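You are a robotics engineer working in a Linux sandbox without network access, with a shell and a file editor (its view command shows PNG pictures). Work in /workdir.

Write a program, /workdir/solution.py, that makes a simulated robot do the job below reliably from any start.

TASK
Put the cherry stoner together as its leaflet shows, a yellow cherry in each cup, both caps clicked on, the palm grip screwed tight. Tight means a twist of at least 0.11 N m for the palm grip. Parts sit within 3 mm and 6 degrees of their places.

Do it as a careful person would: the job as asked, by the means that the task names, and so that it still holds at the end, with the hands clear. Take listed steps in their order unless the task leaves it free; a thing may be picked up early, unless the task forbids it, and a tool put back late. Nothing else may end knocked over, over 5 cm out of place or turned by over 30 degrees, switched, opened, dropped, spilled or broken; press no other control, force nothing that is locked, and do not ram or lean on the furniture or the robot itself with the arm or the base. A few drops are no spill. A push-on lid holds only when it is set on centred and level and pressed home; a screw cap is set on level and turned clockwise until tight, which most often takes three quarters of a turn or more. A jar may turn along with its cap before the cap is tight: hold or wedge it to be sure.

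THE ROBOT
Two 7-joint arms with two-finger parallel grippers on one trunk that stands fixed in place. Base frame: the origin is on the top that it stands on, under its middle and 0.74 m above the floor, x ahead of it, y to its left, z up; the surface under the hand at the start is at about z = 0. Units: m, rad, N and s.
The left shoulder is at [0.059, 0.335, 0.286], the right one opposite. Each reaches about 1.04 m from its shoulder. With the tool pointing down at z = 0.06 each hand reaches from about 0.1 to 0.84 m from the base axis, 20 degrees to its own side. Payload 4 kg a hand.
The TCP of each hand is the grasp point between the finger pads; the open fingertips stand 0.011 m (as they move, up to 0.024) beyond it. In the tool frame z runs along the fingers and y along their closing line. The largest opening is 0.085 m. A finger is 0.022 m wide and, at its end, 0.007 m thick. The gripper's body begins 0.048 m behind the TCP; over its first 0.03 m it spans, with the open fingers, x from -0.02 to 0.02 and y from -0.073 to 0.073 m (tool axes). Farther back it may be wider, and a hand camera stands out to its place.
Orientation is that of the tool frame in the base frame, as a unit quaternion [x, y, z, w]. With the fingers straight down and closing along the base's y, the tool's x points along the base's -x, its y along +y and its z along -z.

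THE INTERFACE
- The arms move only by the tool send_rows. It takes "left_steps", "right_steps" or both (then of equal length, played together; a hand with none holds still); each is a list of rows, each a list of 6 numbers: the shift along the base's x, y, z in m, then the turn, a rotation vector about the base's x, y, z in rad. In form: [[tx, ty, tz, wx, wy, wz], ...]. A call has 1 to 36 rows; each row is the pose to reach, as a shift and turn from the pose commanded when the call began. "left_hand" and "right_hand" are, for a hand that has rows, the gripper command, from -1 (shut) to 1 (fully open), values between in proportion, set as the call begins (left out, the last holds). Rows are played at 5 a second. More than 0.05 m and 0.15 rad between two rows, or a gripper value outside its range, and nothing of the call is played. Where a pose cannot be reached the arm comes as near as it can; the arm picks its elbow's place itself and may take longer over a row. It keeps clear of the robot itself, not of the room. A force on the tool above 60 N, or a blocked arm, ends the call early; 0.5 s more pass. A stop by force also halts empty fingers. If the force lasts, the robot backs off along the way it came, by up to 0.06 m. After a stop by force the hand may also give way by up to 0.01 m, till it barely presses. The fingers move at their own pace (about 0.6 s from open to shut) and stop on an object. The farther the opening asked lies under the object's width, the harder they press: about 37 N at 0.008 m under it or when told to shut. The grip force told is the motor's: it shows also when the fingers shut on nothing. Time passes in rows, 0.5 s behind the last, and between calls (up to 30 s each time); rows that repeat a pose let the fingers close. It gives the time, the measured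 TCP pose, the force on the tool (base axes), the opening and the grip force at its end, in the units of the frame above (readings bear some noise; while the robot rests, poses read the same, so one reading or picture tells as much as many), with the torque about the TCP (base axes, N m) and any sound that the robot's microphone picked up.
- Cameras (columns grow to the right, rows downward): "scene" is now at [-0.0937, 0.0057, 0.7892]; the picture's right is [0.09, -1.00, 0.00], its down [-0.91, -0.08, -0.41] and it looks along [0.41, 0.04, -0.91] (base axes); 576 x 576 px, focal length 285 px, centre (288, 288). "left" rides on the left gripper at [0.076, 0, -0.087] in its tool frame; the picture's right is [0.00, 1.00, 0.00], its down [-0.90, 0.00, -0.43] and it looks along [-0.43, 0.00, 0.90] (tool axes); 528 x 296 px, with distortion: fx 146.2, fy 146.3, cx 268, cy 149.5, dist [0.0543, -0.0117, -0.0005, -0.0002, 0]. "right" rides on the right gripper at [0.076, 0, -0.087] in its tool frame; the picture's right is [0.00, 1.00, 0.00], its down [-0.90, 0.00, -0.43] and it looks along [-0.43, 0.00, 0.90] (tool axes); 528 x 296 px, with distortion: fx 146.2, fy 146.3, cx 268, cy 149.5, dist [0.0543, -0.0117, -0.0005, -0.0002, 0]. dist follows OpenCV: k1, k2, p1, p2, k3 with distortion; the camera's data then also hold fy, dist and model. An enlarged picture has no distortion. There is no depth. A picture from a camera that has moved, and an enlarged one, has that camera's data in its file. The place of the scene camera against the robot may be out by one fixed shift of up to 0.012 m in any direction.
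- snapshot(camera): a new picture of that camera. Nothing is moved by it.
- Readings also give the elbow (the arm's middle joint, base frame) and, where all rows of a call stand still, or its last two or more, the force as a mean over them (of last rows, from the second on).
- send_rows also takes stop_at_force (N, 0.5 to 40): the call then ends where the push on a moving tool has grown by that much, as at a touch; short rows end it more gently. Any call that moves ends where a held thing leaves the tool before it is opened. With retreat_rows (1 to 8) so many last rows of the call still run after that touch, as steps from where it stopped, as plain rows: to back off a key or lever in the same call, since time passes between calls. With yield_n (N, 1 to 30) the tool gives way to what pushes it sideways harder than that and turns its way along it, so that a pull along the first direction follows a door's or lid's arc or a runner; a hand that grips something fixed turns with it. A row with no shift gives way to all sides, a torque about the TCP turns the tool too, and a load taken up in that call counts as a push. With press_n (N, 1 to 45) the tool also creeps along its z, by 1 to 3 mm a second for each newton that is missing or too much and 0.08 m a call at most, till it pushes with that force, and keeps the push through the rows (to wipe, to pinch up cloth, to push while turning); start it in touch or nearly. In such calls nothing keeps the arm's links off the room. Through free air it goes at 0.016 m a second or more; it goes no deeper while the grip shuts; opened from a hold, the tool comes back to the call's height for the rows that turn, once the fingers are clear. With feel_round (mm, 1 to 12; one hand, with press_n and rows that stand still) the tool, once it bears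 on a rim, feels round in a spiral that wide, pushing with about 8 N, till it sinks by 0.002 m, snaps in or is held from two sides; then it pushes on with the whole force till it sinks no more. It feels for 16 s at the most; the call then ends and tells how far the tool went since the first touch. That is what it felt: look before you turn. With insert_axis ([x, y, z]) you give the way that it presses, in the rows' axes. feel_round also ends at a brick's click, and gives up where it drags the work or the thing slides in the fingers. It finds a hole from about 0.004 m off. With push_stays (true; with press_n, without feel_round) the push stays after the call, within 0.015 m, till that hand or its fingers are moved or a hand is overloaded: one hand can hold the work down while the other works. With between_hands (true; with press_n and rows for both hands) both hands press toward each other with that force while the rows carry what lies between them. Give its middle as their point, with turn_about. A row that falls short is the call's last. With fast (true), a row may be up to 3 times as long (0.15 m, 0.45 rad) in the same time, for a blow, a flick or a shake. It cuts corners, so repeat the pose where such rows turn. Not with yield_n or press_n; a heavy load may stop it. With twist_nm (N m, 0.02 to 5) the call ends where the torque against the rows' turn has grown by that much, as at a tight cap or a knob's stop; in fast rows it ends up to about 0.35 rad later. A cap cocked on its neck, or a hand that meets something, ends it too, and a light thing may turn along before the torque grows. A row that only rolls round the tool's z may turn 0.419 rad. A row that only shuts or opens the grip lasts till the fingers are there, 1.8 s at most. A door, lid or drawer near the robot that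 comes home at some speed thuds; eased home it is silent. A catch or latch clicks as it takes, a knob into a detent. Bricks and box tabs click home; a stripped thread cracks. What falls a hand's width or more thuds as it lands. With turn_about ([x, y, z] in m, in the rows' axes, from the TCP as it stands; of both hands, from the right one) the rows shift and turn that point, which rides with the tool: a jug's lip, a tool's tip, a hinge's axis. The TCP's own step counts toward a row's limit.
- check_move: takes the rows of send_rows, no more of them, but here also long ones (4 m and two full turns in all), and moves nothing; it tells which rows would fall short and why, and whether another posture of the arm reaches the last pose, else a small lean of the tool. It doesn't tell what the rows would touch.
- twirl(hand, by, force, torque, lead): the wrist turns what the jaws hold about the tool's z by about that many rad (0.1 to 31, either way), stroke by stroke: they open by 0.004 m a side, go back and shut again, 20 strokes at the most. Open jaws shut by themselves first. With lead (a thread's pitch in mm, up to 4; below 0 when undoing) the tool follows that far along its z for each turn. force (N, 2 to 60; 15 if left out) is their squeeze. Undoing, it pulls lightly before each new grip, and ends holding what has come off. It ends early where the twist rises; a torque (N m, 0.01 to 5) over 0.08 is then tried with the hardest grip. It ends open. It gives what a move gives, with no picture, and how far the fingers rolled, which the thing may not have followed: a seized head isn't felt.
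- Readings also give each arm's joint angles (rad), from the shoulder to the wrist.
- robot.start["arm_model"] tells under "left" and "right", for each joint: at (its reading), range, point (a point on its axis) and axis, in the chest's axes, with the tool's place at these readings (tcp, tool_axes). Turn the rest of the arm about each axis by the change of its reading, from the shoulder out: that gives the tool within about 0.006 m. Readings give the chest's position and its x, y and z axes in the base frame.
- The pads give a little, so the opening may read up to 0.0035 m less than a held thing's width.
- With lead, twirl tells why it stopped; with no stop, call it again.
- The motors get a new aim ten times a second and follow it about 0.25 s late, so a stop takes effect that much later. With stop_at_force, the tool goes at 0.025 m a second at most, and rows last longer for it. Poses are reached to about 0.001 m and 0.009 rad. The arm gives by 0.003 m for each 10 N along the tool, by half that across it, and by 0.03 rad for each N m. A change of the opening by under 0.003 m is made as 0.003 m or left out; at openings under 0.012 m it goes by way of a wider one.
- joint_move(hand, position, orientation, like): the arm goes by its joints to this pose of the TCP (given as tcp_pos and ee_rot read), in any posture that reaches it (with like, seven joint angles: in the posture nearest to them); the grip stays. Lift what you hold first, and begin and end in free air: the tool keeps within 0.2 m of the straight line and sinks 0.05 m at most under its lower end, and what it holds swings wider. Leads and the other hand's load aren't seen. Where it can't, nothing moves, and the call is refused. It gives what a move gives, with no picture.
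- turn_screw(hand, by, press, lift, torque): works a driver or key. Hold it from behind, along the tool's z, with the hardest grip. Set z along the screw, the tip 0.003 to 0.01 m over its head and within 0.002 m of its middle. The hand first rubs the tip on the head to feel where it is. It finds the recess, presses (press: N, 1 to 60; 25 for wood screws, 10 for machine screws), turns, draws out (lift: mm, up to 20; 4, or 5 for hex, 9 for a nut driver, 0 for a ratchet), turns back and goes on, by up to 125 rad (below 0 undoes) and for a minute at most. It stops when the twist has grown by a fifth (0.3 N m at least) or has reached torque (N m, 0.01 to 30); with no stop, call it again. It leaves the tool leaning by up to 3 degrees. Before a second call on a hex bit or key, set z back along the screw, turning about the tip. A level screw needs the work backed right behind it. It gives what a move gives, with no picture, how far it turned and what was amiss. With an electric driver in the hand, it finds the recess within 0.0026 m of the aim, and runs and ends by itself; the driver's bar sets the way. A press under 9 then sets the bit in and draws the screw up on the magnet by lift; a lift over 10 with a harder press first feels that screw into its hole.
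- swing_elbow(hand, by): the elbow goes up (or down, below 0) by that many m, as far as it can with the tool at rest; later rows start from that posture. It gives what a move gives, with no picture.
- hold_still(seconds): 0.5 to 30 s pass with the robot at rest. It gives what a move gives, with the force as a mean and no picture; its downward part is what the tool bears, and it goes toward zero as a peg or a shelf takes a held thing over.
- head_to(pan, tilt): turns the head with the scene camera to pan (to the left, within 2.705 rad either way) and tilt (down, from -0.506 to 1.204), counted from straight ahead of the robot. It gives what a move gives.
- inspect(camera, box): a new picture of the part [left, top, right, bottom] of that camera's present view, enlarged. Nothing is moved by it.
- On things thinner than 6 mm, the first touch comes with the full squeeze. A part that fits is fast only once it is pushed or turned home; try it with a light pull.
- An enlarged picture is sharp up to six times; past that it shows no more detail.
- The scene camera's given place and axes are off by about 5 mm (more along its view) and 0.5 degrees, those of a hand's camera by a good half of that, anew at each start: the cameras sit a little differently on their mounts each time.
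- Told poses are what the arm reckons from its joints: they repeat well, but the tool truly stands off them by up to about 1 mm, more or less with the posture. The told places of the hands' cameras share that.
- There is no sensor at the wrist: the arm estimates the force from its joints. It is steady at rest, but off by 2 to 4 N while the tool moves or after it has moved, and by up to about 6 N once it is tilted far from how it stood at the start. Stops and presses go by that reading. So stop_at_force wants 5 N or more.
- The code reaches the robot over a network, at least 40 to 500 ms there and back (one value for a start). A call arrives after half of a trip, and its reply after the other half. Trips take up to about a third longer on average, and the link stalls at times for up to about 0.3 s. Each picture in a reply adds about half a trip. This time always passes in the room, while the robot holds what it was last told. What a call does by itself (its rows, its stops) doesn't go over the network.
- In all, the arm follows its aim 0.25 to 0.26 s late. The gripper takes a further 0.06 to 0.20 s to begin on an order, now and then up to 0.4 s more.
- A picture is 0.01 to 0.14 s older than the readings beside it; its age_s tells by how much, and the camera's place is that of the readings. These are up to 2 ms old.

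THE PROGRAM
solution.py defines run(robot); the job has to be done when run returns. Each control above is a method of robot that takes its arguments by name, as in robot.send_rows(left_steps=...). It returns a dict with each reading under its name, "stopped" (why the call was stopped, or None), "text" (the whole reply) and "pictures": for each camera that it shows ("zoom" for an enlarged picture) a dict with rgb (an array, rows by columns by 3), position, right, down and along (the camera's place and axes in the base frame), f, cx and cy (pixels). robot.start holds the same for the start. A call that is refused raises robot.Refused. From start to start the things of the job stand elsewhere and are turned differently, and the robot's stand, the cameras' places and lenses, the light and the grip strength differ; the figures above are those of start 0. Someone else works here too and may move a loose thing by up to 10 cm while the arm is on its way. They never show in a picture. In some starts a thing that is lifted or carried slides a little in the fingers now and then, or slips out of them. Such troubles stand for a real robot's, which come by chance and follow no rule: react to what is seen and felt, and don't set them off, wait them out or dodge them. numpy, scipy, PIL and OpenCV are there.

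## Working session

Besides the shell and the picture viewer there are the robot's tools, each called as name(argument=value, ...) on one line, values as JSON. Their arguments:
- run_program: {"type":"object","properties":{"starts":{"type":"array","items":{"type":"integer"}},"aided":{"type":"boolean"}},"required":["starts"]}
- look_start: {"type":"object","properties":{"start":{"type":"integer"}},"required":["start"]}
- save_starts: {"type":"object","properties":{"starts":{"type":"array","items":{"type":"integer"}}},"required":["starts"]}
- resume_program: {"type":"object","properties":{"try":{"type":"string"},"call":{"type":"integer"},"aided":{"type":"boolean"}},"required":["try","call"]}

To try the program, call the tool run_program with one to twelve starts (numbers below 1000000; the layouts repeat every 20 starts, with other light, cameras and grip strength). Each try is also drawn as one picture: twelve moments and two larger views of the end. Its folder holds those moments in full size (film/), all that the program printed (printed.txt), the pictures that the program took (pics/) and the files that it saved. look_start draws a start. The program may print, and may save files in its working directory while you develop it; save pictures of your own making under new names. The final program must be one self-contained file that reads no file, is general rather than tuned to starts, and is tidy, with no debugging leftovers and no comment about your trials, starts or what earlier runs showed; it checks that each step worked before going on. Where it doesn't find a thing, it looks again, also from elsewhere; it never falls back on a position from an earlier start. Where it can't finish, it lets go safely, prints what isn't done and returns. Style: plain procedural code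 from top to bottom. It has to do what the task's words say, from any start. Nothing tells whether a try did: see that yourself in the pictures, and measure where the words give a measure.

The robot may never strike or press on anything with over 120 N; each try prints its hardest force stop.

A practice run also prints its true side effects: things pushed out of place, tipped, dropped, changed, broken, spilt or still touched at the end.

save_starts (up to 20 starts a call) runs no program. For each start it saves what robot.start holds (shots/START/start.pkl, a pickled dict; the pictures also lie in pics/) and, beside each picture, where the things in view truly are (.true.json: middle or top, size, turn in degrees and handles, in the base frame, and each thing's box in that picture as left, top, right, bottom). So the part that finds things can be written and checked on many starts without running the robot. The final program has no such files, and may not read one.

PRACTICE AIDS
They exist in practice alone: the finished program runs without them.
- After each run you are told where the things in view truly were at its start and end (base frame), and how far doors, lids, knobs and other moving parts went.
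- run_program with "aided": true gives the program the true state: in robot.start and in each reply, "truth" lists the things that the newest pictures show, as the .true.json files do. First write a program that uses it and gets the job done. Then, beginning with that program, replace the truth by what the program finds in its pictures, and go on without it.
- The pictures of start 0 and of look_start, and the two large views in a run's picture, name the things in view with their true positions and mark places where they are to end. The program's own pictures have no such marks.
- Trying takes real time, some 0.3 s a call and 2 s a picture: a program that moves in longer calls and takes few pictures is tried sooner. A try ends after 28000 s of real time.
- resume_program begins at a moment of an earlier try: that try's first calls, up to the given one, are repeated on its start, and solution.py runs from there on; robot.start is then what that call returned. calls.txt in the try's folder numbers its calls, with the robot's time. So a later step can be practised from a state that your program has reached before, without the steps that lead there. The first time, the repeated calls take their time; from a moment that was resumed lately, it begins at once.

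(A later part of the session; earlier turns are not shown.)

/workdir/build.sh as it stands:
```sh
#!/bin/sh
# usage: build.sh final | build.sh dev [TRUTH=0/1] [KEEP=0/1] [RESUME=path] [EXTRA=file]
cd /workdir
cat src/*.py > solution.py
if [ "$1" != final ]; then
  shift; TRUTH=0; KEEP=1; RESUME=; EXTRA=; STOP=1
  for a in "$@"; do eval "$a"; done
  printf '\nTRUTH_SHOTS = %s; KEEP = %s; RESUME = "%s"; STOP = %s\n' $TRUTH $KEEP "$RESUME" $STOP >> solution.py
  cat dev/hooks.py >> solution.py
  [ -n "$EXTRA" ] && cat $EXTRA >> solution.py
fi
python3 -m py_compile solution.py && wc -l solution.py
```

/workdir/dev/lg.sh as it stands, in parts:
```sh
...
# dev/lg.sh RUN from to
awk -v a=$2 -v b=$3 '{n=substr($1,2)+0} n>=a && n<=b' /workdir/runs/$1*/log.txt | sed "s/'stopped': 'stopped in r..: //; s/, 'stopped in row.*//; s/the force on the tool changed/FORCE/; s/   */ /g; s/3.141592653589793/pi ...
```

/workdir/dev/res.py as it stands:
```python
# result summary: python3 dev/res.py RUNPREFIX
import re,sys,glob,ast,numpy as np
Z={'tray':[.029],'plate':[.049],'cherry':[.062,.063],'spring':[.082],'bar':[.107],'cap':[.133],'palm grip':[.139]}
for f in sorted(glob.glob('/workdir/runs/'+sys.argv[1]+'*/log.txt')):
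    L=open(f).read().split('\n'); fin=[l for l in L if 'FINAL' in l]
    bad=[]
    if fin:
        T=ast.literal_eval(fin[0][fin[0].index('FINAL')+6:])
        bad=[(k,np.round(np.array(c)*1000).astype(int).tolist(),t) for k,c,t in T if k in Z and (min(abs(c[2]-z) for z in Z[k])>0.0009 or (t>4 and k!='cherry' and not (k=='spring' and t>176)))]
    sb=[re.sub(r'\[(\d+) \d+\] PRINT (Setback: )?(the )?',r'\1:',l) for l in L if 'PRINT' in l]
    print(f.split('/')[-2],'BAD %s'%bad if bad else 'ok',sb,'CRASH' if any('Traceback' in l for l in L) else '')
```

resume_program(try="runs/040_start2018", call=402, aided=true)

```text
start 2018: the program ran to its end; ended at 904 s after 54 calls; force stops 0; side effects: none; picture: runs/041_start2018/film.png
truly, at the start (base frame, m): stone tray middle [0.348, 0.245, 0.012], turned -90.0 degrees; cup plate middle [0.171, -0.102, 0.005], turned -92.0 degrees; yellow cherry middle [0.457, 0.232, 0.012], turned -103.0 degrees; yellow cherry middle [0.273, 0.138, 0.012], turned 3.0 degrees; yellow cherry middle [0.172, -0.011, 0.022], turned 38.0 degrees; yellow cherry middle [0.136, 0.108, 0.012], turned 147.0 degrees; yellow cherry middle [0.418, 0.151, 0.012], turned 179.0 degrees; yellow cherry middle [0.53, 0.266, 0.012], turned 83.0 degrees; return spring middle [0.18, -0.091, 0.038], turned -177.0 degrees; return spring middle [0.329, -0.14, 0.028], turned -70.0 degrees; punch bar middle [0.095, -0.114, 0.012], turned 87.0 degrees; post cap middle [0.394, -0.17, 0.01], turned 27.0 degrees; post cap middle [0.346, -0.181, 0.01], turned -30.0 degrees; palm grip middle [0.411, -0.396, 0.017], turned -129.0 degrees; cherry stoner leaflet middle [0.547, -0.02, 0.133], turned -90.0 degrees; punch bar holder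 middle [0.373, -0.02, 0.023], turned -90.0 degrees
truly, at the end (base frame, m): stone tray middle [0.256, -0.02, 0.029], turned -93.0 degrees; cup plate middle [0.256, -0.019, 0.049], turned -93.0 degrees; yellow cherry middle [0.251, -0.099, 0.063], turned -76.0 degrees; yellow cherry middle [0.26, 0.06, 0.063], turned -2.0 degrees; yellow cherry middle [0.257, -0.003, 0.063], turned -177.0 degrees; yellow cherry middle [0.259, 0.028, 0.063], turned 38.0 degrees; yellow cherry middle [0.253, -0.067, 0.063], turned -65.0 degrees; yellow cherry middle [0.255, -0.035, 0.063], turned -72.0 degrees; return spring middle [0.249, -0.136, 0.082], turned -25.0 degrees; return spring middle [0.263, 0.096, 0.082], turned -73.0 degrees; punch bar middle [0.256, -0.02, 0.107], turned 86.0 degrees; post cap middle [0.249, -0.136, 0.133], turned -66.0 degrees; post cap middle [0.263, 0.096, 0.133], turned -78.0 degrees; palm grip middle [0.256, -0.02, 0.139], turned -139.0 degrees; stoner base middle [0.256, -0.02, 0.068], turned -94.0 degrees; punch bar holder middle [0.373, -0.02, 0.023], turned -90.0 degrees
open [ 0.01 -0.09 -0.17] [('palm grip', -138.0), ('punch bar', 87.0)]
0 [-0.05 -0.07 -0.16] -1.056 [('palm grip', -138.0), ('punch bar', 87.0)]
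1 [-0.04 -0.07 -0.16] -1.056 [('palm grip', -138.0), ('punch bar', 87.0)]
2 [ 0.23 -0.13  0.03] -1.061 [('palm grip', -138.0), ('punch bar', 86.0)]
3 [0.3  0.   0.24] -1.063 [('palm grip', -138.0), ('punch bar', 86.0)]
4 [ 0.28 -0.03  0.21] -1.068 [('palm grip', -138.0), ('punch bar', 86.0)]
5 [ 0.28 -0.03  0.21] -1.075 [('palm grip', -139.0), ('punch bar', 86.0)]
6 [ 0.28 -0.02  0.23] -1.082 [('palm grip', -139.0), ('punch bar', 86.0)]
7 [0.27 0.07 0.49] -1.086 [('palm grip', -139.0), ('punch bar', 86.0)]
8 [0.26 0.06 0.47] -1.086 [('palm grip', -139.0), ('punch bar', 86.0)]
0 [0.26 0.04 1.33] -1.093 [('palm grip', -139.0), ('punch bar', 86.0)]
1 [-0.03 -0.08  1.11] -1.119 [('palm grip', -139.0), ('punch bar', 86.0)]
2 [-0.02 -0.13  1.05] -1.15 [('palm grip', -139.0), ('punch bar', 86.0)]
```

```bash
cd /workdir && grep -vE "in_place True|rows (left|right) [0-9]+ hand=1.0|confirm base" runs/040_start2006/log.txt | awk '{n=substr($1,2)+0} n>=540 && n<=815' | sed "s/'stopped': 'stopped in r..: //; s/, 'stopped in row.*//; s/the force on the tool changed/FORCE/; s/   */ /g; s/3.141592653589793/pi/; s/stock missing\(.*\) clutter.*('spring', \(.*\)/stock \1 spring \2/" | cut -c1-150 | grep -v "rows.*stop=8.0.*\] $"
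```

```text
[540 956] rows left 2 stop=8.0 -> [358.1, 259.6, 154.6] gap 33.1 F [-2.5, 1.7, -2.0] sw -1.36 
[542 956] WORK spring [-116.0, 0.0, 54.0]
[542 956] plan spring right cost 0.38 (0, 0, 0) gap 32.0 from [496.6, -75.6, -0.0] to [358.1, 63.1, 111.0]
[544 968] rows right 22 hand=-0.25 -> [496.9, -75.5, 126.9] gap 32.4 F [-0.7, 1.3, 1.5] sw -0.50 
[545 968] confirm spring match 0.80 moved [-0.5, -0.1, -0.1] turned [-0.0, 0.0, 0.0] (1 pics to #357)
[546 972] rows right 3 stop=8.0 -> [496.2, -75.8, 57.3] gap 32.4 F [0.9, 2.2, -0.1] sw -0.50 
[547 972] confirm spring match 0.83 moved [0.8, -0.2, -0.2] turned [-0.0, 0.0, -0.0] (1 pics to #358)
[548 974] rows right 1 hand=-1.0 -> [496.3, -75.9, 57.3] gap 14.4 F [1.3, 2.3, -0.3] sw -0.50 
[549 974] grip spring match 0.70 moved [0.1, -0.3, -0.1] turned [0.0, 0.0, -0.0] (1 pics to #359)
[550 978] rows right 2 stop=15 -> [496.5, -75.8, 127.7] gap 14.4 F [-0.8, 0.7, 0.3] sw -0.50 
[551 981] rows right 14 -> [416.9, 4.0, 193.6] gap 0.0 F [0.9, 0.8, -0.9] sw -0.35 {the held thing left the tool; ', 'heard': 'thud'
[551 981] PRINT Setback: the spring has slipped.
[552 982] rows right 1 hand=-0.46 -> [416.7, 4.1, 193.6] gap 22.7 F [0.6, 1.3, -0.9] sw -0.35 
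[553 986] rows right 2 stop=8.0 -> [416.5, 3.9, 264.0] gap 22.7 F [-0.5, 2.4, 0.4] sw -0.34 
[557 999] joint_move {'hand': 'left', 'position': [0.445, 0.6, 0.33], 'orientation': [0.8414709848078965, -0.5403023058681398, -5.152523740601808e-17,
[603 1038] stock  [] mounted 8 25.9s spring [400, 22, 0], 1.33)]
[603 1038] WORK spring [-116.0, 0.0, 54.0]
[603 1038] plan spring left cost 0.31 (0, 0, 0) gap 32.0 from [400.3, 22.7, 0.0] to [356.7, 62.4, 111.0]
[604 1068] rows left 20 hand=-0.25 -> [400.1, 22.6, 126.5] gap 32.4 F [0.4, 0.2, -0.3] 
[605 1068] confirm spring match 0.80 moved [1.1, -0.1, 0.0] turned [-0.0, -0.0, -0.0] (1 pics to #400)
[607 1072] confirm spring match 0.77 moved [-0.2, -0.2, -0.6] turned [-0.0, -0.0, 0.0] (1 pics to #401)
[608 1074] rows left 1 hand=-1.0 -> [401.5, 22.8, 57.2] gap 14.4 F [-0.3, 0.9, -0.6] 
[609 1074] grip spring match 0.73 moved [-0.8, -0.2, -0.1] turned [-0.0, -0.0, -0.0] (1 pics to #402)
[610 1078] rows left 2 stop=15 -> [401.0, 22.8, 126.8] gap 14.4 F [-1.8, 1.7, -1.0] 
[611 1085] rows left 28 -> [356.1, 61.8, 217.9] gap 14.4 F [0.6, 1.2, -2.1] 
[613 1085] load spring match 0.59 moved [-0.0, -0.4, 1.9] turned [-0.0, 0.0, -0.0] (2 pics to #404) 
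[618 1088] load spring match 0.60 moved [-0.0, -0.4, 0.3] turned [-0.0, 0.0, 0.0] (2 pics to #408) 
[618 1088] feel to [357.8, 63.0, 182.9]
[619 1093] rows left 13 stop=6.0 -> [358.1, 63.7, 182.6] gap 14.4 F [1.4, 2.4, -1.0] 
[620 1096] rows left 2 stop=8 -> [358.2, 63.1, 111.2] gap 14.4 F [0.8, 0.9, -1.1] 
[621 1098] rows left 1 hand=-0.46 -> [357.5, 62.9, 111.0] gap 23.1 F [-0.7, 0.0, -1.9] 
[624 1101] WORK spring [116.0, 0.0, 54.0]
[624 1101] PRINT Setback: the spring could not be reached where it lay.
[674 1176] stock  [] mounted 9 23.0s spring [439, -7, 7], 1.5)]
[674 1176] WORK spring [116.0, 0.0, 54.0]
[674 1176] plan spring left cost 7.08 (6, 12, pi) gap 65.0 from [439.8, -7.6, 7.0] to [490.7, 471.8, 23.0]
[675 1211] rows left 20 hand=0.53 -> [428.2, 22.5, 99.5] gap 65.3 F [-0.5, 0.0, -1.5] 
[677 1212] confirm spring match 0.55 moved [0.7, 0.8, -0.1] turned [-0.0, 0.0, -0.1] (1 pics to #451)
[679 1218] rows left 1 hand=-1.0 -> [442.9, 24.0, 23.4] gap 56.0 F [-2.3, 1.5, -1.5] 
[680 1218] grip spring match 0.43 moved [-1.0, -0.0, -0.1] turned [-0.0, 0.0, -0.0] (1 pics to #452)
[681 1222] rows left 2 stop=15 -> [433.8, 23.5, 92.2] gap 56.0 F [-0.3, 0.9, -2.5] 
[682 1226] rows left 15 -> [490.2, 471.0, 114.8] gap 0.0 F [-1.9, 1.8, -0.6] {the held thing left the tool; ', 'heard': 'thud'
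[682 1226] PRINT Setback: the spring has slipped.
[683 1228] rows left 1 hand=0.53 -> [490.2, 471.1, 115.0] gap 65.3 F [-2.0, 1.9, -0.6] 
[733 1276] stock  [] mounted 9 23.6s spring [493, 433, 7], 1.44)]
[733 1276] WORK spring [116.0, 0.0, 54.0]
[733 1276] plan spring left cost 1.41 (15, 45, 0) gap 32.0 from [493.9, 433.0, 7.0] to [371.7, 308.3, 110.4]
[734 1302] rows left 10 hand=-0.25 -> [442.6, 525.8, 99.5] gap 31.6 F [-2.4, 0.5, -1.0] 
[736 1304] confirm spring match 0.63 moved [0.0, -1.3, -0.1] turned [-0.0, -0.0, -0.7] (1 pics to #493)
[738 1308] confirm spring match 0.44 moved [-1.3, 0.1, -0.0] turned [0.0, -0.0, 2.0] (1 pics to #494)
[739 1310] rows left 1 hand=-1.0 -> [467.0, 481.4, 26.2] gap 14.4 F [-0.7, 1.1, -0.2] 
[740 1310] grip spring match 0.55 moved [-0.2, 0.4, 0.0] turned [0.0, 0.0, -0.0] (1 pics to #495)
[741 1314] rows left 2 stop=15 -> [451.6, 509.1, 83.2] gap 14.4 F [-0.5, -0.6, -1.0] 
[742 1319] rows left 22 -> [394.1, 365.0, 197.2] gap 0.0 F [-0.5, 0.2, -0.5] {the held thing left the tool; ', 'heard': 'thud'
[742 1319] PRINT Setback: the spring has slipped.
[743 1320] rows left 1 hand=-0.46 -> [394.0, 364.7, 197.1] gap 22.7 F [0.0, 0.6, -0.9] 
[793 1368] stock  [] mounted 9 20.3s spring [411, 366, 7], 1.55)]
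[793 1368] WORK spring [116.0, 0.0, 54.0]
[793 1368] plan spring left cost 5.61 (15, -24, pi) gap 23.0 from [411.0, 366.3, 7.0] to [368.4, 313.0, 104.7]
[794 1393] rows left 15 hand=-0.46 -> [486.0, 389.6, 159.9] gap 22.7 F [-1.2, 0.2, -1.2] sw -0.16 
[795 1396] rows left 2 stop=8.0 -> [486.5, 389.6, 92.8] gap 22.7 F [0.8, 0.6, -0.4] sw -0.16 
[796 1396] confirm spring match 0.80 moved [-0.3, -1.4, 0.1] turned [-0.0, 0.0, 0.8] (1 pics to #536)
[797 1400] rows left 3 stop=8.0 -> [458.6, 381.8, 28.6] gap 22.7 F [-1.2, 0.7, 2.1] sw -0.15 
[798 1400] confirm spring match 0.74 moved [-1.3, -1.1, 0.4] turned [-0.0, 0.0, -1.9] (1 pics to #537)
[799 1402] rows left 1 hand=-1.0 -> [458.5, 381.8, 28.4] gap 14.0 F [-1.1, 0.6, 2.0] sw -0.15 
[800 1402] grip spring match 0.62 moved [-2.7, -0.8, 0.3] turned [-0.0, 0.0, -0.0] (1 pics to #538)
[801 1406] rows left 2 stop=15 -> [476.2, 386.1, 95.1] gap 14.0 F [-0.9, 2.3, -1.0] sw -0.15 
[802 1412] rows left 25 -> [368.4, 313.5, 215.0] gap 14.0 F [-1.7, 0.3, 1.0] 
[804 1412] load spring match 0.72 moved [0.2, 0.1, 2.7] turned [-0.0, -0.0, 0.0] (2 pics to #540) 
[809 1416] load spring match 0.72 moved [0.1, 0.4, 3.0] turned [0.0, -0.0, -0.0] (2 pics to #544) 
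[809 1416] feel to [368.6, 312.4, 179.6]
[810 1420] rows left 13 stop=6.0 -> [368.7, 312.7, 179.4] gap 14.0 F [-0.3, -0.8, -0.9] 
[811 1424] rows left 2 stop=8 -> [368.3, 313.0, 107.4] gap 14.0 F [2.4, 2.4, -0.4] 
[812 1425] rows left 1 hand=-0.46 -> [368.1, 312.6, 107.2] gap 23.1 F [0.1, 0.1, -2.1] 
[815 1429] WORK bar [0.0, 0.0, 80.0]
```

```bash
cd /workdir && ./build.sh dev TRUTH=0 STOP=12
```

```text
1990 solution.py
```

run_program(starts=[30000,30001,30002,30003,30004,30005,30015,30016,30017,30018,30019,30006], aided=true)

```text
start 30000: the program ran to its end; ended at 747 s after 386 calls; force stops 0; side effects: none; picture: runs/042_start30000/film.png
truly, at the start (base frame, m): stone tray middle [0.463, 0.285, 0.012], turned -103.0 degrees; cup plate middle [0.253, -0.02, 0.005], turned -90.0 degrees; yellow cherry middle [0.288, -0.007, 0.012], turned -93.0 degrees; yellow cherry middle [0.383, 0.297, 0.012], turned -138.0 degrees; yellow cherry middle [0.27, -0.059, 0.022], turned 40.0 degrees; yellow cherry middle [0.122, 0.23, 0.012], turned 119.0 degrees; yellow cherry middle [0.271, -0.134, 0.022], turned 75.0 degrees; yellow cherry middle [0.17, 0.094, 0.012], turned -156.0 degrees; return spring middle [0.283, -0.334, 0.028], turned -68.0 degrees; return spring middle [0.271, -0.173, 0.028], turned -133.0 degrees; punch bar middle [0.486, -0.016, 0.037], turned 84.0 degrees; post cap middle [0.142, -0.027, 0.01], turned -131.0 degrees; post cap middle [0.48, -0.298, 0.01], turned 25.0 degrees; palm grip middle [0.149, -0.148, 0.017], turned 62.0 degrees; cherry stoner leaflet middle [0.643, -0.03, 0.133], turned -88.0 degrees; spring holder middle [0.428, -0.27, 0.016], turned -90.0 degrees
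truly, at the end (base frame, m): stone tray middle [0.357, -0.021, 0.029], turned -90.0 degrees; cup plate middle [0.357, -0.02, 0.049], turned -90.0 degrees; yellow cherry middle [0.357, -0.036, 0.063], turned -17.0 degrees; yellow cherry middle [0.358, 0.06, 0.063], turned 132.0 degrees; yellow cherry middle [0.357, -0.1, 0.063], turned -18.0 degrees; yellow cherry middle [0.358, 0.028, 0.063], turned -122.0 degrees; yellow cherry middle [0.357, -0.068, 0.063], turned 121.0 degrees; yellow cherry middle [0.357, -0.004, 0.063], turned 85.0 degrees; return spring middle [0.358, 0.096, 0.082], turned 36.0 degrees; return spring middle [0.357, -0.136, 0.082], turned 47.0 degrees; punch bar middle [0.357, -0.02, 0.107], turned 90.0 degrees; post cap middle [0.358, 0.096, 0.133], turned -86.0 degrees; post cap middle [0.357, -0.136, 0.133], turned 24.0 degrees; palm grip middle [0.357, -0.02, 0.139], turned 50.0 degrees; blue chive pot middle [0.438, -0.535, 0.057], turned -90.0 degrees; orange basil pot middle [0.388, -0.445, 0.046], turned -90.0 degrees

start 30001: the program ran to its end; ended at 726 s after 375 calls; force stops 0; side effects: none; picture: runs/042_start30001/film.png
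truly, at the start (base frame, m): stone tray middle [0.398, 0.295, 0.012], turned -90.0 degrees; cup plate middle [0.19, 0.068, 0.005], turned 78.0 degrees; yellow cherry middle [0.492, 0.27, 0.012], turned -115.0 degrees; yellow cherry middle [0.039, 0.165, 0.012], turned 116.0 degrees; yellow cherry middle [0.134, 0.28, 0.012], turned 179.0 degrees; yellow cherry middle [0.183, 0.329, 0.012], turned -35.0 degrees; yellow cherry middle [0.343, 0.263, 0.012], turned 173.0 degrees; yellow cherry middle [0.201, 0.077, 0.022], turned -120.0 degrees; return spring middle [0.163, -0.099, 0.007], turned -12.0 degrees; return spring middle [0.333, -0.316, 0.028], turned 171.0 degrees; punch bar middle [0.415, 0.011, 0.037], turned -82.0 degrees; post cap middle [0.155, -0.183, 0.01], turned 62.0 degrees; post cap middle [0.159, -0.309, 0.01], turned 141.0 degrees; palm grip middle [0.212, -0.134, 0.017], turned -164.0 degrees; cherry stoner leaflet middle [0.578, -0.005, 0.133], turned -89.0 degrees; spring holder middle [0.378, -0.22, 0.016], turned -90.0 degrees
truly, at the end (base frame, m): stone tray middle [0.309, 0.03, 0.029], turned -90.0 degrees; cup plate middle [0.308, 0.029, 0.049], turned 90.0 degrees; yellow cherry middle [0.308, -0.051, 0.063], turned -71.0 degrees; yellow cherry middle [0.308, 0.013, 0.063], turned -34.0 degrees; yellow cherry middle [0.308, 0.109, 0.063], turned -50.0 degrees; yellow cherry middle [0.308, 0.077, 0.063], turned 71.0 degrees; yellow cherry middle [0.308, 0.045, 0.063], turned 69.0 degrees; yellow cherry middle [0.308, -0.019, 0.063], turned 90.0 degrees; return spring middle [0.308, 0.147, 0.082], turned -30.0 degrees; return spring middle [0.308, -0.087, 0.082], turned 112.0 degrees; punch bar middle [0.308, 0.03, 0.107],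 turned -90.0 degrees; post cap middle [0.308, -0.086, 0.133], turned -112.0 degrees; post cap middle [0.308, 0.146, 0.133], turned 110.0 degrees; palm grip middle [0.308, 0.03, 0.139], turned 32.0 degrees; blue chive pot middle [0.388, -0.485, 0.057], turned -90.0 degrees; herb planter leaflet middle [0.597, -0.71, 0.133], turned -90.0 degrees

start 30002: the program ran to its end; ended at 735 s after 358 calls; force stops 0; side effects: none; picture: runs/042_start30002/film.png
truly, at the start (base frame, m): stone tray middle [0.463, 0.221, 0.012], turned -93.0 degrees; cup plate middle [0.277, -0.003, 0.005], turned -90.0 degrees; yellow cherry middle [0.122, 0.093, 0.012], turned -136.0 degrees; yellow cherry middle [0.394, 0.353, 0.012], turned -117.0 degrees; yellow cherry middle [0.137, 0.268, 0.012], turned 23.0 degrees; yellow cherry middle [0.405, 0.306, 0.012], turned -92.0 degrees; yellow cherry middle [0.398, 0.263, 0.012], turned -104.0 degrees; yellow cherry middle [0.159, -0.095, 0.012], turned -54.0 degrees; return spring middle [0.243, -0.21, 0.028], turned -106.0 degrees; return spring middle [0.333, -0.359, 0.028], turned -39.0 degrees; punch bar middle [0.453, -0.066, 0.037], turned -90.0 degrees; post cap middle [0.13, -0.17, 0.01], turned 103.0 degrees; post cap middle [0.505, 0.033, 0.01], turned -129.0 degrees; palm grip middle [0.322, -0.207, 0.017], turned 84.0 degrees; cherry holder middle [0.318, 0.24, 0.007], turned -90.0 degrees; cherry stoner leaflet middle [0.647, -0.02, 0.133], turned -90.0 degrees
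truly, at the end (base frame, m): stone tray middle [0.358, -0.021, 0.029], turned -90.0 degrees; cup plate middle [0.357, -0.02, 0.049], turned -90.0 degrees; yellow cherry middle [0.357, -0.004, 0.063], turned 105.0 degrees; yellow cherry middle [0.358, -0.1, 0.063], turned -146.0 degrees; yellow cherry middle [0.357, 0.06, 0.063], turned 157.0 degrees; yellow cherry middle [0.358, -0.068, 0.063], turned -32.0 degrees; yellow cherry middle [0.358, -0.036, 0.063], turned 1.0 degrees; yellow cherry middle [0.357, 0.028, 0.063], turned 51.0 degrees; return spring middle [0.358, -0.137, 0.082], turned 74.0 degrees; return spring middle [0.357, 0.096, 0.082], turned -39.0 degrees; punch bar middle [0.357, -0.02, 0.107], turned -89.0 degrees; post cap middle [0.357, 0.096, 0.133], turned -31.0 degrees; post cap middle [0.358, -0.136, 0.133], turned 52.0 degrees; palm grip middle [0.357, -0.02, 0.139], turned -124.0 degrees; blue chive pot middle [0.438, -0.535, 0.057], turned -90.0 degrees; yellow thyme pot middle [0.298, -0.53, 0.044], turned -90.0 degrees

start 30003: the program ran to its end; ended at 998 s after 479 calls; force stops 0; side effects: none; picture: runs/042_start30003/film.png
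truly, at the start (base frame, m): stone tray middle [0.478, 0.284, 0.012], turned 111.0 degrees; cup plate middle [0.253, -0.02, 0.005], turned -90.0 degrees; yellow cherry middle [0.222, 0.325, 0.012], turned 141.0 degrees; yellow cherry middle [0.301, -0.006, 0.012], turned 91.0 degrees; yellow cherry middle [0.17, 0.024, 0.012], turned -164.0 degrees; yellow cherry middle [0.17, 0.114, 0.012], turned -120.0 degrees; yellow cherry middle [0.067, 0.064, 0.012], turned 3.0 degrees; yellow cherry middle [0.264, 0.081, 0.022], turned 68.0 degrees; return spring middle [0.213, -0.004, 0.028], turned 80.0 degrees; return spring middle [0.372, -0.275, 0.028], turned 10.0 degrees; punch bar middle [0.507, -0.05, 0.037], turned -92.0 degrees; post cap middle [0.505, -0.271, 0.01], turned -160.0 degrees; post cap middle [0.216, -0.227, 0.01], turned 54.0 degrees; palm grip middle [0.11, -0.207, 0.017], turned -68.0 degrees; spring holder middle [0.428, -0.27, 0.016], turned -90.0 degrees; stoner base middle [0.358, -0.02, 0.068], turned -90.0 degrees
truly, at the end (base frame, m): stone tray middle [0.357, -0.02, 0.029], turned 90.0 degrees; cup plate middle [0.358, -0.02, 0.049], turned -90.0 degrees; yellow cherry middle [0.358, -0.004, 0.063], turned -114.0 degrees; yellow cherry middle [0.357, 0.06, 0.063], turned -176.0 degrees; yellow cherry middle [0.358, -0.068, 0.063], turned -89.0 degrees; yellow cherry middle [0.358, -0.036, 0.063], turned 136.0 degrees; yellow cherry middle [0.357, 0.028, 0.063], turned 3.0 degrees; yellow cherry middle [0.358, -0.1, 0.063], turned 160.0 degrees; return spring middle [0.358, -0.135, 0.082], turned -144.0 degrees; return spring middle [0.358, 0.096, 0.082], turned 85.0 degrees; punch bar middle [0.358, -0.02, 0.107], turned -90.0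 degrees; post cap middle [0.358, -0.136, 0.133], turned -69.0 degrees; post cap middle [0.358, 0.096, 0.133], turned -125.0 degrees; palm grip middle [0.358, -0.02, 0.139], turned -111.0 degrees; blue chive pot middle [0.438, -0.535, 0.057], turned -90.0 degrees; yellow thyme pot middle [0.298, -0.53, 0.044], turned -90.0 degrees
Setback: the tray is not where it was.
Setback: the cherry is not where it was.

start 30004: the program ran to its end; ended at 1018 s after 430 calls; force stops 0; side effects: none; picture: runs/042_start30004/film.png
truly, at the start (base frame, m): stone tray middle [0.448, 0.245, 0.012], turned -90.0 degrees; cup plate middle [0.242, -0.026, 0.005], turned -90.0 degrees; yellow cherry middle [0.594, 0.227, 0.012], turned -143.0 degrees; yellow cherry middle [0.346, 0.383, 0.012], turned -139.0 degrees; yellow cherry middle [0.158, 0.126, 0.012], turned -48.0 degrees; yellow cherry middle [0.506, 0.139, 0.012], turned 41.0 degrees; yellow cherry middle [0.154, 0.357, 0.012], turned -159.0 degrees; yellow cherry middle [0.389, 0.313, 0.012], turned -50.0 degrees; return spring middle [0.495, -0.166, 0.028], turned 120.0 degrees; return spring middle [0.284, -0.308, 0.028], turned -42.0 degrees; punch bar middle [0.132, 0.083, 0.012], turned 104.0 degrees; post cap middle [0.186, -0.182, 0.01], turned -114.0 degrees; post cap middle [0.177, -0.118, 0.01], turned -174.0 degrees; palm grip middle [0.583, -0.362, 0.017], turned 114.0 degrees; stoner base middle [0.358, -0.02, 0.068], turned -90.0 degrees; punch bar holder middle [0.473, -0.02, 0.023], turned -90.0 degrees
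truly, at the end (base frame, m): stone tray middle [0.358, -0.02, 0.029], turned -90.0 degrees; cup plate middle [0.358, -0.02, 0.049], turned -90.0 degrees; yellow cherry middle [0.357, -0.068, 0.063], turned 52.0 degrees; yellow cherry middle [0.358, -0.004, 0.063], turned -78.0 degrees; yellow cherry middle [0.358, 0.06, 0.063], turned -176.0 degrees; yellow cherry middle [0.357, -0.1, 0.063], turned 131.0 degrees; yellow cherry middle [0.358, 0.028, 0.063], turned -67.0 degrees; yellow cherry middle [0.358, -0.036, 0.063], turned -153.0 degrees; return spring middle [0.357, -0.136, 0.082], turned -166.0 degrees; return spring middle [0.358, 0.096, 0.082], turned 137.0 degrees; punch bar middle [0.358, -0.019, 0.107], turned 90.0 degrees; post cap middle [0.358, 0.096, 0.133], turned -144.0 degrees; post cap middle [0.358, -0.136, 0.133], turned 6.0 degrees; palm grip middle [0.358, -0.019, 0.139], turned -154.0 degrees; blue chive pot middle [0.438, -0.535, 0.057], turned -90.0 degrees; yellow thyme pot middle [0.298, -0.53, 0.044], turned -90.0 degrees
Setback: the cherry is not where it was.

start 30005: the program ran to its end; ended at 815 s after 425 calls; force stops 0; side effects: none; picture: runs/042_start30005/film.png
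truly, at the start (base frame, m): stone tray middle [0.496, 0.321, 0.012], turned 3.0 degrees; cup plate middle [0.261, -0.017, 0.005], turned -92.0 degrees; yellow cherry middle [0.398, 0.251, 0.012], turned 95.0 degrees; yellow cherry middle [0.2, -0.004, 0.012], turned -74.0 degrees; yellow cherry middle [0.188, 0.059, 0.012], turned 18.0 degrees; yellow cherry middle [0.259, -0.065, 0.019], turned -73.0 degrees; yellow cherry middle [0.191, -0.098, 0.012], turned 60.0 degrees; yellow cherry middle [0.214, 0.159, 0.012], turned -13.0 degrees; return spring middle [0.161, -0.189, 0.028], turned 155.0 degrees; return spring middle [0.165, -0.276, 0.028], turned 138.0 degrees; punch bar middle [0.448, 0.058, 0.037], turned -93.0 degrees; post cap middle [0.512, -0.379, 0.01], turned 101.0 degrees; post cap middle [0.287, -0.342, 0.01], turned 50.0 degrees; palm grip middle [0.313, -0.254, 0.017], turned -118.0 degrees; stoner base middle [0.358, -0.02, 0.068], turned -90.0 degrees; punch bar holder middle [0.448, 0.058, 0.023], turned -93.0 degrees
truly, at the end (base frame, m): stone tray middle [0.357, -0.02, 0.029], turned -90.0 degrees; cup plate middle [0.357, -0.021, 0.049], turned -90.0 degrees; yellow cherry middle [0.357, -0.069, 0.063], turned 35.0 degrees; yellow cherry middle [0.357, -0.037, 0.063], turned -117.0 degrees; yellow cherry middle [0.357, -0.005, 0.063], turned -134.0 degrees; yellow cherry middle [0.357, -0.101, 0.063], turned -72.0 degrees; yellow cherry middle [0.358, 0.027, 0.063], turned -30.0 degrees; yellow cherry middle [0.358, 0.059, 0.063], turned -116.0 degrees; return spring middle [0.357, -0.137, 0.082], turned -22.0 degrees; return spring middle [0.358, 0.096, 0.082], turned 92.0 degrees; punch bar middle [0.357, -0.02, 0.107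], turned -90.0 degrees; post cap middle [0.357, -0.136, 0.133], turned -166.0 degrees; post cap middle [0.358, 0.096, 0.133], turned 155.0 degrees; palm grip middle [0.357, -0.02, 0.139], turned 64.0 degrees; blue chive pot middle [0.438, -0.535, 0.057], turned -90.0 degrees; orange basil pot middle [0.388, -0.445, 0.046], turned -90.0 degrees

start 30015: the program ran to its end; ended at 812 s after 371 calls; force stops 0; side effects: none; picture: runs/042_start30015/film.png
truly, at the start (base frame, m): stone tray middle [0.435, 0.322, 0.012], turned 90.0 degrees; cup plate middle [0.214, -0.065, 0.005], turned -88.0 degrees; yellow cherry middle [0.206, -0.075, 0.022], turned 72.0 degrees; yellow cherry middle [0.177, 0.167, 0.012], turned 39.0 degrees; yellow cherry middle [0.355, 0.362, 0.012], turned -45.0 degrees; yellow cherry middle [0.124, 0.117, 0.012], turned -80.0 degrees; yellow cherry middle [0.103, 0.059, 0.012], turned -57.0 degrees; yellow cherry middle [0.194, 0.104, 0.012], turned -131.0 degrees; return spring middle [0.143, -0.16, 0.028], turned 134.0 degrees; return spring middle [0.423, -0.166, 0.04], turned -82.0 degrees; punch bar middle [0.442, 0.047, 0.037], turned -95.0 degrees; post cap middle [0.272, -0.145, 0.01], turned 44.0 degrees; post cap middle [0.453, -0.113, 0.01], turned -106.0 degrees; palm grip middle [0.131, -0.07, 0.017], turned -3.0 degrees; spring holder middle [0.433, -0.211, 0.016], turned -64.0 degrees; cherry stoner leaflet middle [0.601, 0.019, 0.133], turned -90.0 degrees
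truly, at the end (base frame, m): stone tray middle [0.308, 0.03, 0.029], turned 90.0 degrees; cup plate middle [0.308, 0.031, 0.049], turned -90.0 degrees; yellow cherry middle [0.307, -0.049, 0.063], turned -80.0 degrees; yellow cherry middle [0.308, 0.079, 0.063], turned -110.0 degrees; yellow cherry middle [0.308, 0.111, 0.063], turned 15.0 degrees; yellow cherry middle [0.308, 0.047, 0.063], turned 147.0 degrees; yellow cherry middle [0.307, -0.017, 0.063], turned 18.0 degrees; yellow cherry middle [0.307, 0.015, 0.063], turned 119.0 degrees; return spring middle [0.308, 0.145, 0.082], turned -45.0 degrees; return spring middle [0.307, -0.087, 0.082], turned 99.0 degrees; punch bar middle [0.308, 0.03, 0.107], turned -90.0 degrees; post cap middle [0.308, 0.146, 0.133], turned 179.0 degrees; post cap middle [0.308, -0.086, 0.133], turned -46.0 degrees; palm grip middle [0.308, 0.03, 0.139], turned 174.0 degrees; blue chive pot middle [0.388, -0.485, 0.057], turned -90.0 degrees; herb planter leaflet middle [0.597, -0.71, 0.133], turned -90.0 degrees

start 30016: the program ran to its end; ended at 1047 s after 461 calls; force stops 0; side effects: none; picture: runs/042_start30016/film.png
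truly, at the start (base frame, m): stone tray middle [0.461, 0.258, 0.012], turned -86.0 degrees; cup plate middle [0.224, -0.081, 0.005], turned -113.0 degrees; yellow cherry middle [0.141, 0.201, 0.012], turned -83.0 degrees; yellow cherry middle [0.311, 0.354, 0.012], turned 103.0 degrees; yellow cherry middle [0.505, 0.125, 0.012], turned -161.0 degrees; yellow cherry middle [0.225, 0.129, 0.012], turned -92.0 degrees; yellow cherry middle [0.218, 0.226, 0.012], turned 160.0 degrees; yellow cherry middle [0.552, 0.242, 0.012], turned 43.0 degrees; return spring middle [0.489, -0.325, 0.028], turned 169.0 degrees; return spring middle [0.386, -0.238, 0.028], turned -170.0 degrees; punch bar middle [0.165, -0.047, 0.017], turned 90.0 degrees; post cap middle [0.308, -0.249, 0.01], turned -99.0 degrees; post cap middle [0.432, -0.356, 0.01], turned -81.0 degrees; palm grip middle [0.177, -0.343, 0.017], turned -16.0 degrees; punch bar holder middle [0.473, -0.02, 0.023], turned -90.0 degrees; stoner base middle [0.358, -0.02, 0.068], turned -90.0 degrees
truly, at the end (base frame, m): stone tray middle [0.357, -0.02, 0.029], turned -90.0 degrees; cup plate middle [0.357, -0.02, 0.049], turned -90.0 degrees; yellow cherry middle [0.357, -0.004, 0.063], turned 126.0 degrees; yellow cherry middle [0.357, 0.06, 0.063], turned -19.0 degrees; yellow cherry middle [0.357, -0.068, 0.063], turned -86.0 degrees; yellow cherry middle [0.357, -0.036, 0.063], turned 146.0 degrees; yellow cherry middle [0.357, 0.028, 0.063], turned 56.0 degrees; yellow cherry middle [0.357, -0.1, 0.063], turned 73.0 degrees; return spring middle [0.357, -0.136, 0.082], turned -102.0 degrees; return spring middle [0.357, 0.096, 0.082], turned -169.0 degrees; punch bar middle [0.357, -0.02, 0.107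], turned 90.0 degrees; post cap middle [0.357, 0.096, 0.133], turned -144.0 degrees; post cap middle [0.358, -0.136, 0.133], turned -156.0 degrees; palm grip middle [0.357, -0.02, 0.139], turned -149.0 degrees; blue chive pot middle [0.438, -0.535, 0.057], turned -90.0 degrees; yellow thyme pot middle [0.298, -0.53, 0.044], turned -90.0 degrees
Setback: the bar is not where it was.

start 30017: the program ran to its end; ended at 736 s after 368 calls; force stops 0; side effects: none; picture: runs/042_start30017/film.png
truly, at the start (base frame, m): stone tray middle [0.493, 0.276, 0.012], turned -86.0 degrees; cup plate middle [0.261, -0.096, 0.005], turned -90.0 degrees; yellow cherry middle [0.406, 0.218, 0.012], turned -9.0 degrees; yellow cherry middle [0.375, 0.344, 0.012], turned -162.0 degrees; yellow cherry middle [0.275, -0.101, 0.022], turned 104.0 degrees; yellow cherry middle [0.189, 0.353, 0.012], turned -47.0 degrees; yellow cherry middle [0.222, 0.155, 0.012], turned 174.0 degrees; yellow cherry middle [0.195, -0.054, 0.012], turned 137.0 degrees; return spring middle [0.518, -0.16, 0.028], turned 35.0 degrees; return spring middle [0.201, -0.294, 0.028], turned -116.0 degrees; punch bar middle [0.458, 0.015, 0.037], turned -81.0 degrees; post cap middle [0.267, -0.382, 0.01], turned 45.0 degrees; post cap middle [0.475, -0.145, 0.01], turned -180.0 degrees; palm grip middle [0.196, -0.139, 0.017], turned -30.0 degrees; cherry stoner leaflet middle [0.646, -0.048, 0.133], turned -91.0 degrees; stoner base middle [0.358, -0.02, 0.068], turned -90.0 degrees
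truly, at the end (base frame, m): stone tray middle [0.358, -0.019, 0.029], turned -90.0 degrees; cup plate middle [0.358, -0.019, 0.049], turned -90.0 degrees; yellow cherry middle [0.358, -0.067, 0.063], turned -54.0 degrees; yellow cherry middle [0.358, -0.003, 0.063], turned -163.0 degrees; yellow cherry middle [0.358, -0.099, 0.063], turned -17.0 degrees; yellow cherry middle [0.358, 0.061, 0.063], turned 75.0 degrees; yellow cherry middle [0.358, 0.029, 0.063], turned 70.0 degrees; yellow cherry middle [0.358, -0.035, 0.063], turned -72.0 degrees; return spring middle [0.358, -0.137, 0.082], turned -115.0 degrees; return spring middle [0.358, 0.096, 0.082], turned -71.0 degrees; punch bar middle [0.358, -0.02, 0.107], turned -90.0 degrees; post cap middle [0.358, -0.136, 0.133], turned 89.0 degrees; post cap middle [0.358, 0.096, 0.133], turned 121.0 degrees; palm grip middle [0.358, -0.02, 0.139], turned -45.0 degrees; blue chive pot middle [0.438, -0.535, 0.057], turned -90.0 degrees; orange basil pot middle [0.388, -0.445, 0.046], turned -90.0 degrees

start 30018: the program ran to its end; ended at 824 s after 422 calls; force stops 0; side effects: none; picture: runs/042_start30018/film.png
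truly, at the start (base frame, m): stone tray middle [0.348, 0.245, 0.012], turned -90.0 degrees; cup plate middle [0.171, -0.102, 0.005], turned -92.0 degrees; yellow cherry middle [0.457, 0.232, 0.012], turned -103.0 degrees; yellow cherry middle [0.273, 0.138, 0.012], turned 3.0 degrees; yellow cherry middle [0.172, -0.011, 0.022], turned 38.0 degrees; yellow cherry middle [0.136, 0.108, 0.012], turned 147.0 degrees; yellow cherry middle [0.418, 0.151, 0.012], turned 179.0 degrees; yellow cherry middle [0.53, 0.266, 0.012], turned 83.0 degrees; return spring middle [0.18, -0.091, 0.038], turned -177.0 degrees; return spring middle [0.329, -0.14, 0.028], turned -70.0 degrees; punch bar middle [0.095, -0.114, 0.012], turned 87.0 degrees; post cap middle [0.394, -0.17, 0.01], turned 27.0 degrees; post cap middle [0.346, -0.181, 0.01], turned -30.0 degrees; palm grip middle [0.411, -0.396, 0.017], turned -129.0 degrees; cherry stoner leaflet middle [0.547, -0.02, 0.133], turned -90.0 degrees; punch bar holder middle [0.373, -0.02, 0.023], turned -90.0 degrees
truly, at the end (base frame, m): stone tray middle [0.258, -0.02, 0.029], turned -90.0 degrees; cup plate middle [0.257, -0.02, 0.049], turned -90.0 degrees; yellow cherry middle [0.258, -0.068, 0.063], turned -73.0 degrees; yellow cherry middle [0.257, 0.06, 0.063], turned -1.0 degrees; yellow cherry middle [0.257, -0.004, 0.063], turned -67.0 degrees; yellow cherry middle [0.257, 0.028, 0.063], turned 40.0 degrees; yellow cherry middle [0.258, -0.1, 0.063], turned -76.0 degrees; yellow cherry middle [0.258, -0.036, 0.063], turned -53.0 degrees; return spring middle [0.258, -0.136, 0.082], turned 153.0 degrees; return spring middle [0.258, 0.097, 0.082], turned -70.0 degrees; punch bar middle [0.257, -0.02, 0.107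], turned 90.0 degrees; post cap middle [0.258, -0.136, 0.133], turned -61.0 degrees; post cap middle [0.258, 0.096, 0.133], turned -134.0 degrees; palm grip middle [0.257, -0.02, 0.139], turned -81.0 degrees; blue chive pot middle [0.338, -0.535, 0.057], turned -90.0 degrees; herb planter leaflet middle [0.547, -0.76, 0.133], turned -90.0 degrees

start 30019: the program ran to its end; ended at 1014 s after 506 calls; force stops 0; side effects: none; picture: runs/042_start30019/film.png
truly, at the start (base frame, m): stone tray middle [0.454, 0.341, 0.012], turned -89.0 degrees; cup plate middle [0.226, 0.013, 0.005], turned -106.0 degrees; yellow cherry middle [0.216, 0.353, 0.012], turned -28.0 degrees; yellow cherry middle [0.218, 0.235, 0.012], turned -3.0 degrees; yellow cherry middle [0.318, 0.452, 0.012], turned -56.0 degrees; yellow cherry middle [0.264, 0.222, 0.012], turned 86.0 degrees; yellow cherry middle [0.609, 0.329, 0.012], turned 138.0 degrees; yellow cherry middle [0.515, 0.258, 0.012], turned 150.0 degrees; return spring middle [0.333, -0.25, 0.028], turned 135.0 degrees; return spring middle [0.521, -0.132, 0.028], turned -133.0 degrees; punch bar middle [0.246, 0.04, 0.022], turned -72.0 degrees; post cap middle [0.567, -0.272, 0.01], turned -41.0 degrees; post cap middle [0.493, -0.244, 0.01], turned 109.0 degrees; palm grip middle [0.127, -0.075, 0.017], turned -99.0 degrees; cherry holder middle [0.318, 0.34, 0.007], turned -90.0 degrees; stoner base middle [0.358, 0.08, 0.068], turned -90.0 degrees
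truly, at the end (base frame, m): stone tray middle [0.357, 0.08, 0.029], turned -90.0 degrees; cup plate middle [0.357, 0.08, 0.049], turned -90.0 degrees; yellow cherry middle [0.358, 0.16, 0.063], turned -126.0 degrees; yellow cherry middle [0.357, 0.096, 0.063], turned -123.0 degrees; yellow cherry middle [0.357, 0.128, 0.063], turned -11.0 degrees; yellow cherry middle [0.357, 0.064, 0.063], turned -49.0 degrees; yellow cherry middle [0.357, 0.032, 0.063], turned -52.0 degrees; yellow cherry middle [0.357, 0.0, 0.063], turned -119.0 degrees; return spring middle [0.358, 0.196, 0.082], turned -15.0 degrees; return spring middle [0.358, -0.037, 0.082], turned 77.0 degrees; punch bar middle [0.358, 0.08, 0.107], turned 90.0 degrees; post cap middle [0.357, -0.036, 0.133], turned 49.0 degrees; post cap middle [0.358, 0.196, 0.133], turned -159.0 degrees; palm grip middle [0.358, 0.08, 0.139], turned 82.0 degrees; planter tank middle [0.433, -0.66, 0.034], turned -90.0 degrees; herb planter leaflet middle [0.647, -0.66, 0.133], turned -90.0 degrees
Setback: the bar is not where it was.

start 30006: the program ran to its end; ended at 1103 s after 590 calls; force stops 0; side effects: none; picture: runs/042_start30006/film.png
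truly, at the start (base frame, m): stone tray middle [0.435, 0.452, 0.012], turned -104.0 degrees; cup plate middle [0.171, 0.287, 0.005], turned -85.0 degrees; yellow cherry middle [0.126, 0.551, 0.012], turned 46.0 degrees; yellow cherry middle [0.15, 0.405, 0.022], turned 69.0 degrees; yellow cherry middle [0.118, 0.482, 0.012], turned -52.0 degrees; yellow cherry middle [0.253, 0.138, 0.012], turned -111.0 degrees; yellow cherry middle [0.505, 0.312, 0.012], turned -7.0 degrees; yellow cherry middle [0.187, 0.523, 0.012], turned 148.0 degrees; return spring middle [0.497, -0.075, 0.028], turned -104.0 degrees; return spring middle [0.4, 0.023, 0.028], turned 92.0 degrees; punch bar middle [0.478, 0.133, 0.037], turned -83.0 degrees; post cap middle [0.32, -0.05, 0.01], turned 58.0 degrees; post cap middle [0.09, 0.118, 0.01], turned 85.0 degrees; palm grip middle [0.147, 0.071, 0.017], turned -68.0 degrees; stoner base middle [0.358, 0.18, 0.068], turned -90.0 degrees; punch bar holder middle [0.478, 0.133, 0.023], turned -83.0 degrees
truly, at the end (base frame, m): stone tray middle [0.357, 0.18, 0.029], turned -91.0 degrees; cup plate middle [0.357, 0.18, 0.049], turned -90.0 degrees; yellow cherry middle [0.357, 0.228, 0.063], turned -108.0 degrees; yellow cherry middle [0.357, 0.132, 0.063], turned 93.0 degrees; yellow cherry middle [0.358, 0.26, 0.063], turned -44.0 degrees; yellow cherry middle [0.357, 0.164, 0.063], turned 130.0 degrees; yellow cherry middle [0.357, 0.1, 0.063], turned 52.0 degrees; yellow cherry middle [0.357, 0.196, 0.063], turned 10.0 degrees; return spring middle [0.356, 0.064, 0.082], turned -29.0 degrees; return spring middle [0.358, 0.296, 0.082], turned -73.0 degrees; punch bar middle [0.357, 0.181, 0.107], turned -90.0 degrees;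 post cap middle [0.357, 0.064, 0.133], turned 103.0 degrees; post cap middle [0.359, 0.296, 0.133], turned 121.0 degrees; palm grip middle [0.357, 0.181, 0.139], turned -51.0 degrees; planter tank middle [0.433, -0.56, 0.034], turned -90.0 degrees; herb planter leaflet middle [0.647, -0.56, 0.133], turned -90.0 degrees
Setback: the plate is not where it was.
Setback: the cap has slipped.
Setback: the cap has slipped.
```

```bash
cd /workdir && ls && wc -l src/*.py && ./build.sh final && wc solution.py && awk 'length>120' solution.py | wc -l && python3 dev/res.py runs/042 2>&1 | tail -40
```

```text
__pycache__
build.sh
crop.py
dev
lay.py
mont.py
pics
pk.py
runs
shots
solution.py
src
start0
   87 src/10_head.py
  171 src/20_arm.py
   64 src/25_shapes.py
  100 src/27_parts.py
  188 src/30_pictures.py
  319 src/40_finding.py
  301 src/50_planning.py
  176 src/60_looking.py
  326 src/70_handling.py
  130 src/80_job.py
 1862 total
1862 solution.py
 1862 10675 85644 solution.py
1
```

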